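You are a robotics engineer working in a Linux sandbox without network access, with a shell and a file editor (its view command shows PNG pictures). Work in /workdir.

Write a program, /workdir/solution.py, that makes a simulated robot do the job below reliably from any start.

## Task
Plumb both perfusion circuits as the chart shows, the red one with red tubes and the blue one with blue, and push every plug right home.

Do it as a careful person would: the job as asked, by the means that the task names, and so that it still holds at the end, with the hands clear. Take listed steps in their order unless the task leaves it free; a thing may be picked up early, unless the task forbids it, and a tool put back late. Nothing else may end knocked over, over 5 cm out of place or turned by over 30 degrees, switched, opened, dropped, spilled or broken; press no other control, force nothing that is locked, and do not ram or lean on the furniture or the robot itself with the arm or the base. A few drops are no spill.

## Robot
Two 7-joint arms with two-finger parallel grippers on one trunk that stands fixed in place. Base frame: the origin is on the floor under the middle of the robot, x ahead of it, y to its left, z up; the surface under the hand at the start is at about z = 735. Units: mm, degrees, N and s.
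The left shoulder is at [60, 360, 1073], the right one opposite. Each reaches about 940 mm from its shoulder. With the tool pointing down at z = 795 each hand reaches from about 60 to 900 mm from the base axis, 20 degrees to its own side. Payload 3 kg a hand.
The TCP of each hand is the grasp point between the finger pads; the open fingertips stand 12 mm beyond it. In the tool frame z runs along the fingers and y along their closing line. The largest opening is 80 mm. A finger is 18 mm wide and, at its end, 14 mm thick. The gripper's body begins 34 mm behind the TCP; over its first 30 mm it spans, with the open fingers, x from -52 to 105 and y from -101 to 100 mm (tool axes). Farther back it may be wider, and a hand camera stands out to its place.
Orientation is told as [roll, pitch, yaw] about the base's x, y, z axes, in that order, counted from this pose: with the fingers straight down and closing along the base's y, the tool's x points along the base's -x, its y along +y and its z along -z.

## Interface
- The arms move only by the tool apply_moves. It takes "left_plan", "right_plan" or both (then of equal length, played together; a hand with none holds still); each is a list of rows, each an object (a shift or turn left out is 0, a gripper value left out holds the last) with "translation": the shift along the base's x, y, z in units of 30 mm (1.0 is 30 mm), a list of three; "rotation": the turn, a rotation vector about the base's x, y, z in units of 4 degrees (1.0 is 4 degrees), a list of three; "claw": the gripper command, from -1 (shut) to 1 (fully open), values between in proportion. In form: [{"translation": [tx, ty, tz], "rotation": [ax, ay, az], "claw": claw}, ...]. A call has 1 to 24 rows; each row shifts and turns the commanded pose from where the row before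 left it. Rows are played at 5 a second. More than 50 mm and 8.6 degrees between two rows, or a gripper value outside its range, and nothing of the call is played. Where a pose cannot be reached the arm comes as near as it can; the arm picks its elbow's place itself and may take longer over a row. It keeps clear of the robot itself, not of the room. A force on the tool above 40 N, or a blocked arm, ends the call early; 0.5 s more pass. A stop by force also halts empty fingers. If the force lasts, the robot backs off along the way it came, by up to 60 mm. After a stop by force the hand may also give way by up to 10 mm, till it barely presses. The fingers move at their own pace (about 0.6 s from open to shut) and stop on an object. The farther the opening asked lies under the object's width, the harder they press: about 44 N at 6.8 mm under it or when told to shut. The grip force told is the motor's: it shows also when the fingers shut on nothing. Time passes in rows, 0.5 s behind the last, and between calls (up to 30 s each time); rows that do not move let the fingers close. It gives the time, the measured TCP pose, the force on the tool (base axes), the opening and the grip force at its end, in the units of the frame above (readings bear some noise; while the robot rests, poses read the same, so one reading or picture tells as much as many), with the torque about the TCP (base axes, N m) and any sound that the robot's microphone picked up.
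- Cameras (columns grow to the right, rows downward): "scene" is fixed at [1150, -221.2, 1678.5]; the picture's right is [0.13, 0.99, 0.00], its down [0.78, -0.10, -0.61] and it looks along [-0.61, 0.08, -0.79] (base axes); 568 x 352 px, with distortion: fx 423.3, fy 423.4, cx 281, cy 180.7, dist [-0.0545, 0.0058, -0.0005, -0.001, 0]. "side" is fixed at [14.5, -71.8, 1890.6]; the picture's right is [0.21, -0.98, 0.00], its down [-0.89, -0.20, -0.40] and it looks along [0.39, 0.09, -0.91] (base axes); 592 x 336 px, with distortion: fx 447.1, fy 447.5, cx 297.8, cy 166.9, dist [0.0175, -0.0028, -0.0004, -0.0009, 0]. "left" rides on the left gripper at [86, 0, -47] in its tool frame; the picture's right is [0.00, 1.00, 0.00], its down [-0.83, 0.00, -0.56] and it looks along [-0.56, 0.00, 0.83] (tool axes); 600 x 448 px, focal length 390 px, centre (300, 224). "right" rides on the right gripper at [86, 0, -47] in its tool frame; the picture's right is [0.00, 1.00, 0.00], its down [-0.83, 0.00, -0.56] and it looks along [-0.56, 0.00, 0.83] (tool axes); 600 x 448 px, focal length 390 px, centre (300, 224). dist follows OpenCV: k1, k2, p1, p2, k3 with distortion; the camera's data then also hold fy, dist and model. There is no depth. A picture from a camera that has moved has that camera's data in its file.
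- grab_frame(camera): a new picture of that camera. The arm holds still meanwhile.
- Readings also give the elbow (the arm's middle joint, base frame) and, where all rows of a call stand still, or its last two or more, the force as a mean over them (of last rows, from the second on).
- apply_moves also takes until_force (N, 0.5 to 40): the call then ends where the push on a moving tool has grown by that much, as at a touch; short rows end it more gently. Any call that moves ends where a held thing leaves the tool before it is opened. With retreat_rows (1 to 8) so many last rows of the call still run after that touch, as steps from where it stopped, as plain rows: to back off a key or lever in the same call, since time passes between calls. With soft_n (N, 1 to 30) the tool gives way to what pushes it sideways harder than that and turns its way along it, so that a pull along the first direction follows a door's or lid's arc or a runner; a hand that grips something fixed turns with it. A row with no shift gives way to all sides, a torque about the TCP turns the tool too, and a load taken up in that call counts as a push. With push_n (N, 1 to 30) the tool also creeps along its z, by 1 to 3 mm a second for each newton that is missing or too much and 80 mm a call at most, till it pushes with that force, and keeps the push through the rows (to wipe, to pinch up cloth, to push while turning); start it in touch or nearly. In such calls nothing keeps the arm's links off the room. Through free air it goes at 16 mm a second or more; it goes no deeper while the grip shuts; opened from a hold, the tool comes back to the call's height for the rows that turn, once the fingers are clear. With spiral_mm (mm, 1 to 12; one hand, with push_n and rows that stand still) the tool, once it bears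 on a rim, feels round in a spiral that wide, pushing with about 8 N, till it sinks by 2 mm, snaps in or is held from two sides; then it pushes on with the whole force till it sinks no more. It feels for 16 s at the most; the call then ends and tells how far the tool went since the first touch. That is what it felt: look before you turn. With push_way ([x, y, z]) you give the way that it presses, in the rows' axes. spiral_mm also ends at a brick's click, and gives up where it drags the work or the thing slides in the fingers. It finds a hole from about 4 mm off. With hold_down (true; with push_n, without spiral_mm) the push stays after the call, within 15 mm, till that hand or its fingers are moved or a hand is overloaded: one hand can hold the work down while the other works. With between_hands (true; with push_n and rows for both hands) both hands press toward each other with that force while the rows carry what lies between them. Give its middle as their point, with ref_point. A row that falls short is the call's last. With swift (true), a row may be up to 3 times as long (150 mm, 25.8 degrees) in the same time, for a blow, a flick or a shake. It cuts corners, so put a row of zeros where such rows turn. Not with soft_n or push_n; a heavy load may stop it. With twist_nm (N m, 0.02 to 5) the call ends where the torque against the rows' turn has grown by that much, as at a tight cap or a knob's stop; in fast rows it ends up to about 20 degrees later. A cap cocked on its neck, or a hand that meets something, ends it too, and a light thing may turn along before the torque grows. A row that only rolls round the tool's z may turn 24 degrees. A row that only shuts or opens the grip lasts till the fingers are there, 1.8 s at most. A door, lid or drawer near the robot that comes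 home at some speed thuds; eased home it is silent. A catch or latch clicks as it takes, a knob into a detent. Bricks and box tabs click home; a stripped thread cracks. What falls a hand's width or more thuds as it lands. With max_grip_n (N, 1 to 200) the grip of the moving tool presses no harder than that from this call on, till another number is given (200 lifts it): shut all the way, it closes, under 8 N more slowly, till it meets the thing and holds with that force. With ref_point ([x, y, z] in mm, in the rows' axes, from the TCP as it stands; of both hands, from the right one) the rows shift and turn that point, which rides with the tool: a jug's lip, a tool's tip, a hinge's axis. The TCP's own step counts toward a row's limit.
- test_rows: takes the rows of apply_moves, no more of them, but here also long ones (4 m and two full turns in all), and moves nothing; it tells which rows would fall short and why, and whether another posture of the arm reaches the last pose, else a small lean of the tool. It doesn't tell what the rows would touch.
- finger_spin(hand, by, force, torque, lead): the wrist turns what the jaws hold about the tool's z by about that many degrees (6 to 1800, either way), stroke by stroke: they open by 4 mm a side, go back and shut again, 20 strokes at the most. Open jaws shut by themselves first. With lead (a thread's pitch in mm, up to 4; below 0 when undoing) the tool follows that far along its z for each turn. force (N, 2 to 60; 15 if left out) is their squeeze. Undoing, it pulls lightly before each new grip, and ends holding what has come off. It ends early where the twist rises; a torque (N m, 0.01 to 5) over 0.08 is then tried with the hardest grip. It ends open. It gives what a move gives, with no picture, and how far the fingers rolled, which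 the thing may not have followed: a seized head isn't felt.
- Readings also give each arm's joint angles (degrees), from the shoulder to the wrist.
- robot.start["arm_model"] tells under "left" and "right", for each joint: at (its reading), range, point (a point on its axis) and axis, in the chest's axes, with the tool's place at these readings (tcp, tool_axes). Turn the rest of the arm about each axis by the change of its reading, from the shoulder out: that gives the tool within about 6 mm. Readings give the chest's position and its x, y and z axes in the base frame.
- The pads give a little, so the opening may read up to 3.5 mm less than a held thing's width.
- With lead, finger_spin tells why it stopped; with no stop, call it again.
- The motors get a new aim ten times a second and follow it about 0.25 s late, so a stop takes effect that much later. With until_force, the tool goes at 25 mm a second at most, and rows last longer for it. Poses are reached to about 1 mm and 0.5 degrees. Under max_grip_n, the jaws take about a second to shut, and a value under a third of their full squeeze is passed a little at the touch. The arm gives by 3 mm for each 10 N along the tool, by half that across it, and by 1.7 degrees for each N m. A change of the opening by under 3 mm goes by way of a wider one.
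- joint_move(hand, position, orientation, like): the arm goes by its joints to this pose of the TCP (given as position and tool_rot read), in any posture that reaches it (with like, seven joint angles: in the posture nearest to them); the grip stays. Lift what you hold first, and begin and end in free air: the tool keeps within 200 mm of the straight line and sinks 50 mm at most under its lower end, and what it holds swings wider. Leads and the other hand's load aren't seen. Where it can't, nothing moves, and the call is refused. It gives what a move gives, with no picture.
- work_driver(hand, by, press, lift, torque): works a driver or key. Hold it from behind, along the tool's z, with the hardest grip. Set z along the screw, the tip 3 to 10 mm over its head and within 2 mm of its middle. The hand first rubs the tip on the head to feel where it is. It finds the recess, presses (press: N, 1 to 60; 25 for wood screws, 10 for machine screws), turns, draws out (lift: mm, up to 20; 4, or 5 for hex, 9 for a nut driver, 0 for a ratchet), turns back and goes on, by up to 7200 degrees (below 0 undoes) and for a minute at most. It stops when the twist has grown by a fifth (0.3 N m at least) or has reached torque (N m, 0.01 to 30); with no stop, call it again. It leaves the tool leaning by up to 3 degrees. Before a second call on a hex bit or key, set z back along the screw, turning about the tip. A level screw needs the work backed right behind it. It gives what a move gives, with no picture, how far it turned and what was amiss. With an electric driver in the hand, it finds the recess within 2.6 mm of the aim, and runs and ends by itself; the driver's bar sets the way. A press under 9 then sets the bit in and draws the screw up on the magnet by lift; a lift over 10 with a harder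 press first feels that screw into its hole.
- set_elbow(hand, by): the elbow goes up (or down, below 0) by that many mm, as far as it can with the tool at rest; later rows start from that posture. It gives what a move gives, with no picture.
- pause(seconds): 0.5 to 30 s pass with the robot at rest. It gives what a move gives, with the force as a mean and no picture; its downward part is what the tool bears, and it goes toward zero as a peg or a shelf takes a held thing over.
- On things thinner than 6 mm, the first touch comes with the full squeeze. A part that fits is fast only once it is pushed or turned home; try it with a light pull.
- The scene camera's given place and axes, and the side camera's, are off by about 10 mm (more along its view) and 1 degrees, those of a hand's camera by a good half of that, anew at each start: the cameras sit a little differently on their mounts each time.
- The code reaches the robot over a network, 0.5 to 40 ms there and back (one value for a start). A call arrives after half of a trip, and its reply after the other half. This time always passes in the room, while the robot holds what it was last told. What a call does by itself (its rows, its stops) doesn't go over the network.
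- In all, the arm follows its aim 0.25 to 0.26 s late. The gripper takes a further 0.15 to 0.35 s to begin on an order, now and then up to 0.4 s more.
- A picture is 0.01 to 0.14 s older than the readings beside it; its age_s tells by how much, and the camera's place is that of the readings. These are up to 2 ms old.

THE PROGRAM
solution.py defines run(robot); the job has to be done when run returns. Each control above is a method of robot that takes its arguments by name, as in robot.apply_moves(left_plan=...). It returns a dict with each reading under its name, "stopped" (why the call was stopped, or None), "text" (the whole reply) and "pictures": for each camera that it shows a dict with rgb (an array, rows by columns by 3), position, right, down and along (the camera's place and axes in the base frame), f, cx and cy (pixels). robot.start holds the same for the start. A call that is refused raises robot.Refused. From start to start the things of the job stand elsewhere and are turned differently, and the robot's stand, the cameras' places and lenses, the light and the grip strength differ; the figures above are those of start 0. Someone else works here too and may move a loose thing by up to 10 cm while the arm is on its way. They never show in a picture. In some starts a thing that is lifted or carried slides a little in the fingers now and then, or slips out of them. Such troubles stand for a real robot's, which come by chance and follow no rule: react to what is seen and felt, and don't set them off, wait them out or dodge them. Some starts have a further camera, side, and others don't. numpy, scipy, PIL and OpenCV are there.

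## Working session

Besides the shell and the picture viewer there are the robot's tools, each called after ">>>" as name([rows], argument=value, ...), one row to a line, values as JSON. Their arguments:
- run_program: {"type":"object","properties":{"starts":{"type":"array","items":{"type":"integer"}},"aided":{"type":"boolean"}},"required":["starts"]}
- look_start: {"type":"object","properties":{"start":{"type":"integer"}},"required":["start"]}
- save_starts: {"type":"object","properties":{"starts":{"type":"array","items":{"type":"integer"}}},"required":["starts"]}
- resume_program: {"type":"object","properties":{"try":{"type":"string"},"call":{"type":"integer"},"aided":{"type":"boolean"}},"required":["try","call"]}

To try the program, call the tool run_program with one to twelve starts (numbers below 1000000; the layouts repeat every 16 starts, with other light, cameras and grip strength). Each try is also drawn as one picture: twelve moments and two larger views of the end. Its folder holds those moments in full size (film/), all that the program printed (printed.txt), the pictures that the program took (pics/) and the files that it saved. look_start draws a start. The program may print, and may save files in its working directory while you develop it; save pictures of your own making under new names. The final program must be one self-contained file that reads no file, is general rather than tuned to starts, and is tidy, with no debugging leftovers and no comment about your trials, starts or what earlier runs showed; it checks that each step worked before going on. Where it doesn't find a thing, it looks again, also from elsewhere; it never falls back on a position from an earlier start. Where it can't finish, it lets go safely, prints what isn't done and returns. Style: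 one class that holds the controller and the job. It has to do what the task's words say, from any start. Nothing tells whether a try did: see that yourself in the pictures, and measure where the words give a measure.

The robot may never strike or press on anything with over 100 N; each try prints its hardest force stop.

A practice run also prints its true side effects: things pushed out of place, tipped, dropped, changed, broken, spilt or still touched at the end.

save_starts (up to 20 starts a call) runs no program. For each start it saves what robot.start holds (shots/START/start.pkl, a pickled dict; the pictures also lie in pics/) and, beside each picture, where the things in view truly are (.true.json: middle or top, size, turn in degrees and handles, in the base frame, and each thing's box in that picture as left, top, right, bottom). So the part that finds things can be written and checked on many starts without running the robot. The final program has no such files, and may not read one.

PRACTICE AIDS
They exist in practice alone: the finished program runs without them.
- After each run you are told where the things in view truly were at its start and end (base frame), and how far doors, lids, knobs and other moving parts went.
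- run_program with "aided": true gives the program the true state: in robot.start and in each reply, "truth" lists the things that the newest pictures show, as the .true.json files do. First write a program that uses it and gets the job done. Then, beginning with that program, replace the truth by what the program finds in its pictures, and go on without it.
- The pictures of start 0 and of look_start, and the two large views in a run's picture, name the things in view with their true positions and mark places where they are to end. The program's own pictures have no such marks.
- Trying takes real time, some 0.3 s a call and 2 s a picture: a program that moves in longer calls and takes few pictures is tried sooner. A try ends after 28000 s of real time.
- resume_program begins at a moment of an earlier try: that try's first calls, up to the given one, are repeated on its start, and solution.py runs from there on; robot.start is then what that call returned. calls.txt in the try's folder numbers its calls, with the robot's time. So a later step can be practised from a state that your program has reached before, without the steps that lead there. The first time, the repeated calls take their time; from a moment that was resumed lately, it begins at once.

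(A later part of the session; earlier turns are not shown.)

View /workdir/v/a.png

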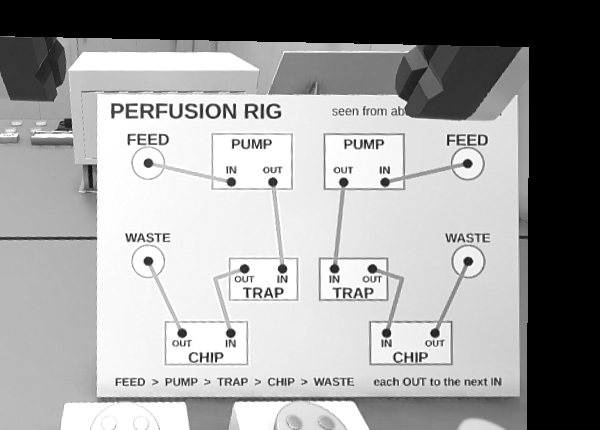

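```bash
cd /workdir && ls -la . src dev runs && cat src/p0_head.py
```

```text
.:
total 48
drwxr-xr-x  9 agent agent  4096 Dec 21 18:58 .
drwxr-xr-x 22 root  root   4096 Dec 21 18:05 ..
drwxr-xr-x  2 agent agent  4096 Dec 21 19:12 dev
drwxr-xr-x  2 agent agent  4096 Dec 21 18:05 pics
drwxr-xr-x 26 agent agent  4096 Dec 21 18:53 runs
drwxr-xr-x 18 agent agent  4096 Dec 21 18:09 shots
-rw-r--r--  1 agent agent 10456 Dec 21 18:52 solution.py
drwxr-xr-x  2 agent agent  4096 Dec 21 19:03 src
drwxr-xr-x  3 agent agent  4096 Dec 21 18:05 start0
drwxr-xr-x  2 agent agent  4096 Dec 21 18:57 v

dev:
total 120
drwxr-xr-x 2 agent agent  4096 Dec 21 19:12 .
drwxr-xr-x 9 agent agent  4096 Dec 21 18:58 ..
-rw-r--r-- 1 agent agent  4815 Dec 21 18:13 ba0.py
-rw-r--r-- 1 agent agent  2288 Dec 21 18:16 base.py
-rw-r--r-- 1 agent agent 23648 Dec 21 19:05 cal.pkl
-rw-r--r-- 1 agent agent   136 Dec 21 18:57 data.py
-rw-r--r-- 1 agent agent  1089 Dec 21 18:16 g.py
-rw-r--r-- 1 agent agent   176 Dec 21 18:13 he0.npy
-rw-r--r-- 1 agent agent   453 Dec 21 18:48 ikfit.py
-rw-r--r-- 1 agent agent  2959 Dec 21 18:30 kin.py
-rw-r--r-- 1 agent agent   557 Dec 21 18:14 mont.py
-rw-r--r-- 1 agent agent   998 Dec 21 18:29 ortho0.py
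-rw-r--r-- 1 agent agent  3475 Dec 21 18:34 proto.py
-rw-r--r-- 1 agent agent  2135 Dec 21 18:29 rig0.py
-rw-r--r-- 1 agent agent  1125 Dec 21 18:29 rigs.json
-rw-r--r-- 1 agent agent 10456 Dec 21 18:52 survey.py
-rw-r--r-- 1 agent agent  1137 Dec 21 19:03 t_cal.py
-rw-r--r-- 1 agent agent  1324 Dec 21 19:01 t_cal2.py
-rw-r--r-- 1 agent agent   822 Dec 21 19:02 t_cal3.py
-rw-r--r-- 1 agent agent  1647 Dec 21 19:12 t_chart.py
-rw-r--r-- 1 agent agent  1671 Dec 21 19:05 t_plug.py
-rw-r--r-- 1 agent agent   960 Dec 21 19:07 t_zoom.py

runs:
total 104
drwxr-xr-x 26 agent agent 4096 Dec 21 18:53 .
drwxr-xr-x  9 agent agent 4096 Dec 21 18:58 ..
drwxr-xr-x  4 agent agent 4096 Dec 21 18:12 002_start0
drwxr-xr-x  4 agent agent 4096 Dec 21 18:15 003_start0
drwxr-xr-x  4 agent agent 4096 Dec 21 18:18 004_start0
drwxr-xr-x  4 agent agent 4096 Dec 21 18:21 005_start0
drwxr-xr-x  4 agent agent 4096 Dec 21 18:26 006_start0
drwxr-xr-x  4 agent agent 4096 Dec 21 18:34 007_start0
drwxr-xr-x  4 agent agent 4096 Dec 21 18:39 008_start0
drwxr-xr-x  4 agent agent 4096 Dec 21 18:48 009_start0
drwxr-xr-x  4 agent agent 4096 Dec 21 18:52 010_start16
drwxr-xr-x  4 agent agent 4096 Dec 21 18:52 010_start17
drwxr-xr-x  4 agent agent 4096 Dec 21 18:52 010_start18
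drwxr-xr-x  4 agent agent 4096 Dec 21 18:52 010_start19
drwxr-xr-x  4 agent agent 4096 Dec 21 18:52 010_start20
drwxr-xr-x  4 agent agent 4096 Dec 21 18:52 010_start21
drwxr-xr-x  4 agent agent 4096 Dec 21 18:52 010_start22
drwxr-xr-x  4 agent agent 4096 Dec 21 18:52 010_start23
drwxr-xr-x  4 agent agent 4096 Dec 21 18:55 011_start24
drwxr-xr-x  4 agent agent 4096 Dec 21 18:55 011_start25
drwxr-xr-x  4 agent agent 4096 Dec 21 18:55 011_start26
drwxr-xr-x  4 agent agent 4096 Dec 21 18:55 011_start27
drwxr-xr-x  4 agent agent 4096 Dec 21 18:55 011_start28
drwxr-xr-x  4 agent agent 4096 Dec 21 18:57 011_start29
drwxr-xr-x  4 agent agent 4096 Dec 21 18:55 011_start30
drwxr-xr-x  4 agent agent 4096 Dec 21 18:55 011_start31

src:
total 28
drwxr-xr-x 2 agent agent 4096 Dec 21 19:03 .
drwxr-xr-x 9 agent agent 4096 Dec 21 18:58 ..
-rw-r--r-- 1 agent agent 2839 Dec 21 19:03 p0_head.py
-rw-r--r-- 1 agent agent 7898 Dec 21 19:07 p2_see.py
-rw-r--r-- 1 agent agent 6843 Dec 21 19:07 p3_plug.py
"""Plumbs the red and the blue perfusion circuit, each with the arm on its side.

Places on the rig are given as (u, v, z): u away from the robot, v from the rig's middle line
out to the circuit's own side, z above the plate's foot. Headings are in degrees: 0 points at
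the robot, 90 outward and 180 at the chart. A plug is told by its tip and its axis, which points
the way it goes in.
"""
from itertools import product
from types import SimpleNamespace

import cv2
import numpy as np
from scipy.ndimage import map_coordinates, maximum_filter
from scipy.optimize import least_squares
from scipy.spatial.transform import Rotation

UP = np.array([0.0, 0.0, 1.0])
TOOL_DOWN = np.diag([-1.0, 1.0, -1.0])
TABLE = 735.0
SIDE = {"left": 1, "right": -1}
COLOUR = {"left": "red", "right": "blue"}

PORTS = {
    "FEED": (109.5, 185, 88), "WASTE": (-20.7, 185, 88),
    "PUMP IN": (83.6, 89, 50), "PUMP OUT": (83.6, 41, 50),
    "TRAP IN": (-30.8, 30, 50.2), "TRAP OUT": (-30.8, 74, 50.2),
    "CHIP IN": (-115.8, 90, 42.2), "CHIP OUT": (-115.8, 146, 42.2),
}
BLOCKS = [(-155, 157, -222, 222, 8), (-140, -92, 73, 163, 21), (-128, -103, 81, 156, 42),
          (-50, -16, 15, 90, 50), (83.6, 148, 19, 112, 78)]
DRUMS = [(109.5, 185, 20, 88), (-20.7, 185, 20, 88), (109.5, 185, 25, 65), (-20.7, 185, 25, 65), (122, 65, 24, 89)]
CAMERA_AT = np.array([86.0, 0.0, -47.0])
CAMERA_ALONG = np.array([-0.56, 0.0, 0.83])
CAMERA_TILT = 34.0
FINGER_ROW = 375
BODY_RADIUS, BODY_HALF, TIP_AHEAD = 6.7, 11.0, 19.0


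class Plumber:
    """The controller of both arms and the plumbing job."""

    def __init__(self, robot):
        self.robot = robot
        self.reading = robot.start
        self.rng = np.random.default_rng(0)
        self.origin = np.array([550.0, 0.0, TABLE])
        self.turn = np.eye(3)
        self.size = 1.0
        self.mount = {hand: np.zeros(6) for hand in SIDE}
        self.balance = {}
        self.probes = self.plug_probes()
        self.port_offset = {key: np.zeros(3) for key in product(SIDE, PORTS)}

    @staticmethod
    def unit(v):
        return v / np.maximum(np.linalg.norm(v, axis=-1, keepdims=True), 1e-9)

    def place(self, hand, uvz):
        """Base coordinates of a place on the side of this hand's circuit."""
        return self.origin + (np.asarray(uvz, float) * [1, SIDE[hand], 1]) @ self.turn.T

    def local(self, hand, point):
        return (point - self.origin) @ self.turn * [1, SIDE[hand], 1]

    def heading(self, hand, degrees):
        a = np.radians(degrees)
        return self.turn @ [-np.cos(a), SIDE[hand] * np.sin(a), 0]

    def port(self, hand, name):
        """The middle of a port's mouth and the way into it."""
        way = self.turn[:, 0] if name.startswith("PUMP") else -UP
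        return self.place(hand, self.size * np.array(PORTS[name])) + self.port_offset[hand, name], way
```

```bash
cd /workdir && cat src/p2_see.py src/p3_plug.py
```

```text
    # ------------------------------------------------------------------ pictures

    def view(self, camera, picture):
        """A picture with its brightness and with how red and how blue each pixel is."""
        rgb = picture["rgb"].astype(np.float32) + 6
        if camera not in self.balance:
            grey = np.median((rgb / rgb.mean(2, keepdims=True))[rgb.min(2) > 60], axis=0)
            self.balance[camera] = (1 / grey).astype(np.float32)
        r, g, b = (rgb * self.balance[camera]).transpose(2, 0, 1)
        tint = {"red": np.clip((0.85 - np.maximum(g, b) / r) / 0.38, 0, 1),
                "blue": np.clip((0.85 - r / b) / 0.35, 0, 1) * (b > g)}
        return SimpleNamespace(
            camera=camera, value=rgb.max(2), tint=tint, eye=np.array(picture["position"], float),
            axes=np.stack([picture["right"], picture["down"], picture["along"]], 1),
            f=picture["f"], centre=np.array([picture["cx"], picture["cy"]]),
            k1=picture["dist"][0] if "dist" in picture else 0.0)

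    def optics(self, view):
        """Where the camera truly was, and its axes."""
        mount = self.mount.get(view.camera, np.zeros(6))
        return view.eye + view.axes @ mount[:3], view.axes @ Rotation.from_rotvec(mount[3:]).as_matrix()

    def project(self, view, points):
        eye, axes = self.optics(view)
        q = (points - eye) @ axes
        xy = q[..., :2] / np.maximum(q[..., 2:], 1.0)
        if view.k1:
            xy = xy * (1 + view.k1 * np.minimum((xy ** 2).sum(-1, keepdims=True), 1))
        return xy * view.f + view.centre

    def sample(self, view, image, points):
        pixel = self.project(view, points)
        return map_coordinates(image, [pixel[..., 1], pixel[..., 0]], order=1)

    def in_frame(self, view, points, border=6):
        x, y = np.moveaxis(self.project(view, points), -1, 0)
        return (x > border) & (x < view.value.shape[1] - border) & (y > border) & (y < FINGER_ROW)

    # ------------------------------------------------------------------ the rig

    def match_rig(self, views):
        """Places the rig roughly, by its coloured caps, pump heads, traps and chip holders."""
        marks = [(u + 12 * np.cos(a), v + 12 * np.sin(a), 87)
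                 for u, v in ((109, 185), (-21, 185), (122, 65)) for a in np.arange(6) * np.pi / 3]
        marks += [(u, v, 50) for u in (-42, -22) for v in (22, 42, 62, 82)]
        marks += [(-134, v, 21) for v in (80, 100, 120, 140, 156)]

        def best(xs, ys, yaws, blur):
            grid = np.array(list(product(xs, ys, yaws)), float)
            turns = Rotation.from_rotvec(np.radians(grid[:, 2:]) * UP).as_matrix()
            score = 0
            for hand, view in product(SIDE, views):
                points = np.einsum("nij,mj->nmi", turns, np.array(marks) * [1, SIDE[hand], 1])
                points += np.c_[grid[:, :2], np.full(len(grid), TABLE)][:, None]
                tint = cv2.GaussianBlur(view.tint[COLOUR[hand]], (0, 0), blur * view.f / 500)
                score = score + self.sample(view, tint, points).mean(1)
            return grid[np.argmax(score)]

        x, y, yaw = best(range(350, 800, 15), range(-350, 351, 15), range(-30, 31, 6), 5)
        x, y, yaw = best(x + np.arange(-15, 16, 3), y + np.arange(-15, 16, 3), yaw + np.arange(-6, 7), 2)
        self.origin = np.array([x, y, TABLE])
        self.turn = Rotation.from_rotvec(np.radians(yaw) * UP).as_matrix()

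    def port_patch(self, view, key, reach):
        """The face round a port, seen square on: its points, brightness and likeness to a dark hole."""
        mouth, way = self.port(*key)
        if not self.in_frame(view, mouth) or self.unit(mouth - self.optics(view)[0]) @ way < 0.4:
            return None
        steps = np.arange(-reach - 6, reach + 6.1, 0.5)
        across = self.turn[:, 1]
        points = mouth + steps[:, None, None] * across + steps[None, :, None] * np.cross(way, across)
        value = self.sample(view, view.value, points)
        smooth = cv2.GaussianBlur(value, (0, 0), 1.6)
        ring = np.min([np.roll(smooth, (round(9 * np.cos(a)), round(9 * np.sin(a))), (0, 1))
                       for a in np.arange(12) * np.pi / 6], axis=0)
        hole = np.clip(1 - (smooth + 10) / (ring + 10), 0, 1)
        return points, value, np.pad(hole[12:-12, 12:-12], 12)

    def sight_ports(self, view, reach):
        """The pixels of the open ports that lie within reach (mm) of where they are expected."""
        patches = {key: self.port_patch(view, key, reach) for key in self.port_offset
                   if reach < 10 or not key[1].startswith("PUMP")}
        patches = {key: patch for key, patch in patches.items() if patch}
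        if not patches:
            return []
        votes = sum(maximum_filter(np.minimum(hole, 0.4), 13) for _, _, hole in patches.values())
        rows, columns = np.indices(votes.shape)
        i, j = np.unravel_index(np.argmax(cv2.GaussianBlur(votes, (0, 0), 3)), votes.shape)
        agreed = np.hypot(rows - i, columns - j) < 14
        sightings = []
        for key, (points, value, hole) in patches.items():
            i, j = np.unravel_index(np.argmax(hole * agreed), hole.shape)
            if hole[i, j] < 0.2:
                continue
            for _ in range(3):
                disc = np.hypot(rows - i, columns - j) < 8
                low, high = value[disc].min(), np.percentile(value[disc], 75)
                weight = np.clip((high - value) / (high - low + 1) - 0.35, 0, 0.3) * disc + 1e-9
                i, j = np.average(rows, weights=weight), np.average(columns, weights=weight)
            sightings.append((view, key, self.project(view, np.average(points.reshape(-1, 3), 0, weight.ravel()))))
        return sightings

    def adjust(self, sightings, port_slack):
        """Fits the rig's pose, the ports and both camera mounts; returns each sighting's miss in pixels."""
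        keys = list(self.port_offset)
        groups = {}
        for view, key, pixel in sightings:
            groups.setdefault(id(view), (view, [], []))
            groups[id(view)][1].append(key)
            groups[id(view)][2].append(pixel)
        slack = np.r_[1e3, 1e3, 1, 1, 0.01, np.tile([8, 8, 15, 0.02, 0.02, 0.02], 2), [port_slack] * 3 * len(keys)]

        def misses(x):
            self.origin = x[:3] + TABLE * UP
            self.turn = Rotation.from_rotvec(x[3] * UP).as_matrix()
            self.size = 1 + x[4]
            self.mount = dict(zip(SIDE, x[5:17].reshape(2, 6)))
            self.port_offset = dict(zip(keys, x[17:].reshape(-1, 3)))
            mouths = {key: self.port(*key)[0] for key in keys}
            return np.concatenate([self.project(view, np.array([mouths[key] for key in seen])) - pixels
                                   for view, seen, pixels in groups.values()])

        start = np.r_[self.origin - TABLE * UP, Rotation.from_matrix(self.turn).as_rotvec()[2], self.size - 1,
                      np.ravel(list(self.mount.values())), np.zeros(3 * len(keys))]
        fit = least_squares(lambda x: np.r_[misses(x).ravel() / 0.3, x / slack], start,
                            loss="soft_l1", x_scale=np.minimum(slack, 5), max_nfev=25)
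        return np.linalg.norm(misses(fit.x), axis=1)

    def calibrate(self, views):
        """Measures the ports and the camera mounts; True if every port was seen and all agrees."""
        for reach, port_slack in ((28, 0.05), (7, 0.05), (3, 0.15)):
            sightings = [s for view in views for s in self.sight_ports(view, reach)]
            if len(sightings) < 20:
                return False
            good = [s for s, miss in zip(sightings, self.adjust(sightings, port_slack)) if miss < 1]
        return (len(good) > 0.7 * len(sightings) and {key for _, key, _ in good} == set(self.port_offset)
                and all(sum(view.camera == hand for view, _, _ in good) >= 14 for hand in SIDE))

    # ------------------------------------------------------------------ plugs in pictures

    @staticmethod
    def plug_probes():
        """Pairs of points just inside and outside the coloured outline of a plug.

        Each row: along the axis, across it, round an end's rim as seen from behind and from ahead,
        a step toward the tip in the picture, and a weight that is positive where colour is due.
        """
        probes = []
        for step, inside in product((0.7, 2.2), (1, -1)):
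            for side in (1, -1):
                probes += [(t, side * (BODY_RADIUS - inside * step), 0, 0, 0, inside) for t in (-9, -5, 0, 5, 9)]
                probes.append((BODY_HALF, side * 4.4, 4.8, 4.0, -inside * step, 1.5 * inside))
                probes.append((-BODY_HALF, side * 4.8, -1.0, -4.4, inside * step, inside))
                probes.append((-23, side * (2.0 - inside * step), 0, 0, 0, inside))
            probes.append((BODY_HALF, 0, 6.5, -2.0, -inside * step, 1.5 * inside))
            probes.append((-BODY_HALF, 0, 3.5, -6.5, inside * step, 3 * inside))
            probes.append((-19, 0, 2.0, -2.5, -inside * step, 3 * inside))
        return np.array(probes)

    def plug_likeness(self, view, colour, centres, axes):
        """How well plugs with these body centres and axes match the picture, from -1 to 1."""
        along, across, rim_behind, rim_ahead, step, weight = self.probes.T[:, :, None]
        ray = self.unit(centres - self.optics(view)[0])
        side = self.unit(np.cross(ray, axes))
        from_behind = (ray * axes).sum(1)[:, None, None] > 0
        rim = np.where(from_behind, rim_behind, -rim_ahead)
        points = (centres[:, None] + along * axes[:, None] + across * side[:, None]
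                  + rim * np.cross(side, axes)[:, None] + step * np.cross(side, ray)[:, None])
        tint = self.sample(view, view.tint[colour], points)
        return (2 * tint - 1) @ weight[:, 0] / np.abs(weight).sum()

    def climb(self, score, start, spread, rounds=10):
        """Maximises a batched score by sampling ever closer round the best guesses."""
        mean, scatter = np.array(start, float), np.diag(spread)
        for _ in range(rounds):
            tries = mean + self.rng.normal(size=(160, len(scatter))) @ scatter
            tries[0] = mean
            best = tries[np.argsort(score(tries))[-20:]]
            scatter = (best - mean) / np.sqrt(len(best))
            mean = best.mean(0)
        return mean

    def fit_plug(self, views, colour, centre, axis=None):
        """The plug that best fits the pictures near this guess, or None if under two of them show the place."""
        views = [view for view in views if self.in_frame(view, centre, 18)]
        if len(views) < 2:
            return None

        def score(x):
            centres, axes = x[:, :3], self.unit(x[:, 3:])
            sunk = np.maximum(TABLE + 1 - (centres[:, 2] - TIP_AHEAD * np.abs(axes[:, 2])), 0)
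            return np.mean([self.plug_likeness(view, colour, centres, axes) for view in views], 0) - 0.03 * sunk

        if axis is None:
            axes = self.unit(self.rng.normal(size=(1500, 3)) * [1, 1, 0.5] - 0.2 * UP)
            tries = np.c_[centre + axes * self.rng.normal(0, 2.5, (len(axes), 1)), axes]
            tries = tries[np.argsort(-score(tries))]
            starts = [tries[0], tries[np.argmax(tries[:, 3:] @ tries[0, 3:] < 0.3)]]
        else:
            starts = [np.r_[centre, axis]]
        found = np.array([self.climb(score, x, [2, 2, 2, 0.2, 0.2, 0.3], 6) for x in starts])
        x = found[np.argmax(score(found))]
        x = self.climb(score, np.r_[x[:3], self.unit(x[3:])], [0.7, 0.7, 1, 0.08, 0.08, 0.15], 8)
        centre, axis = x[:3], self.unit(x[3:])
        fits = [self.plug_likeness(view, colour, centre[None], axis[None])[0] for view in views]
        return SimpleNamespace(centre=centre, axis=axis, tip=centre + TIP_AHEAD * axis,
                               fit=sorted(fits)[-2], last_fit=fits[-1])

    def find_plugs(self, views, colour):
        """All plugs of this colour that show in at least two of the pictures."""
        thickness = []
        for view in views:
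            mask = cv2.morphologyEx((view.tint[colour] > 0.5).astype(np.uint8), cv2.MORPH_CLOSE, np.ones((2, 2)))
            thickness.append(cv2.GaussianBlur(cv2.distanceTransform(mask, cv2.DIST_L2, 5), (0, 0), 1.5))

        def bodylike(view, depth_map, points):
            radius = self.sample(view, depth_map, points) * ((points - view.eye) @ view.axes[:, 2]) / view.f
            return np.clip(1 - np.abs(radius - 6.3) / 4.5, 0, 1)

        seeds = []
        heights = TABLE + np.arange(3, 110, 1.5)
        for view, depth_map in zip(views, thickness):
            eye, axes = self.optics(view)
            peaks = (depth_map >= maximum_filter(depth_map, 9)) & (depth_map > 2.5)
            for y, x in np.argwhere(peaks[:FINGER_ROW]):
                ray = axes @ np.r_[([x, y] - view.centre) / view.f, 1]
                if ray[2] > -0.2:
                    continue
                points = eye + ((heights - eye[2]) / ray[2])[:, None] * ray
                likeness = np.sort([bodylike(*pair, points) for pair in zip(views, thickness)], axis=0)
                merit = likeness.sum(0) * (likeness[-2] > 0.45) * (self.rig_distance(points) > 3.5)
                tops = (merit > 0) & (merit >= maximum_filter(merit, 13))
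                seeds += zip(merit[tops], points[tops])
        plugs, tried = [], []
        for _, point in sorted(seeds, key=lambda seed: -seed[0]):
            if len(tried) >= 60 or any(np.linalg.norm(point - other) < 6 for other in tried):
                continue
            tried.append(point)
            plug = self.fit_plug(views, colour, point)
            if plug and plug.fit > 0.42 and self.rig_distance(plug.centre) > 3.5:
                plugs.append(plug)
                tried.append(plug.centre)
        plugs.sort(key=lambda plug: -plug.fit)
        return [plug for i, plug in enumerate(plugs)
                if all(np.linalg.norm(plug.centre - other.centre) > 11 for other in plugs[:i])]

    def rig_distance(self, points):
        """Signed distance to the table, the rig's plate and the parts on it."""
        u, v, z = np.moveaxis((points - self.origin) @ self.turn, -1, 0)
        v = np.abs(v)

        def solid(outside, top):
            above = z - top
            return np.hypot(np.maximum(outside, 0), np.maximum(above, 0)) + np.minimum(np.maximum(outside, above), 0)

        distance = z
        for u0, u1, v0, v1, top in BLOCKS:
            distance = np.minimum(distance, solid(np.max([u0 - u, u - u1, v0 - v, v - v1], axis=0), top))
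        for u0, v0, radius, top in DRUMS:
            distance = np.minimum(distance, solid(np.hypot(u - u0, v - v0) - radius, top))
        return distance
```

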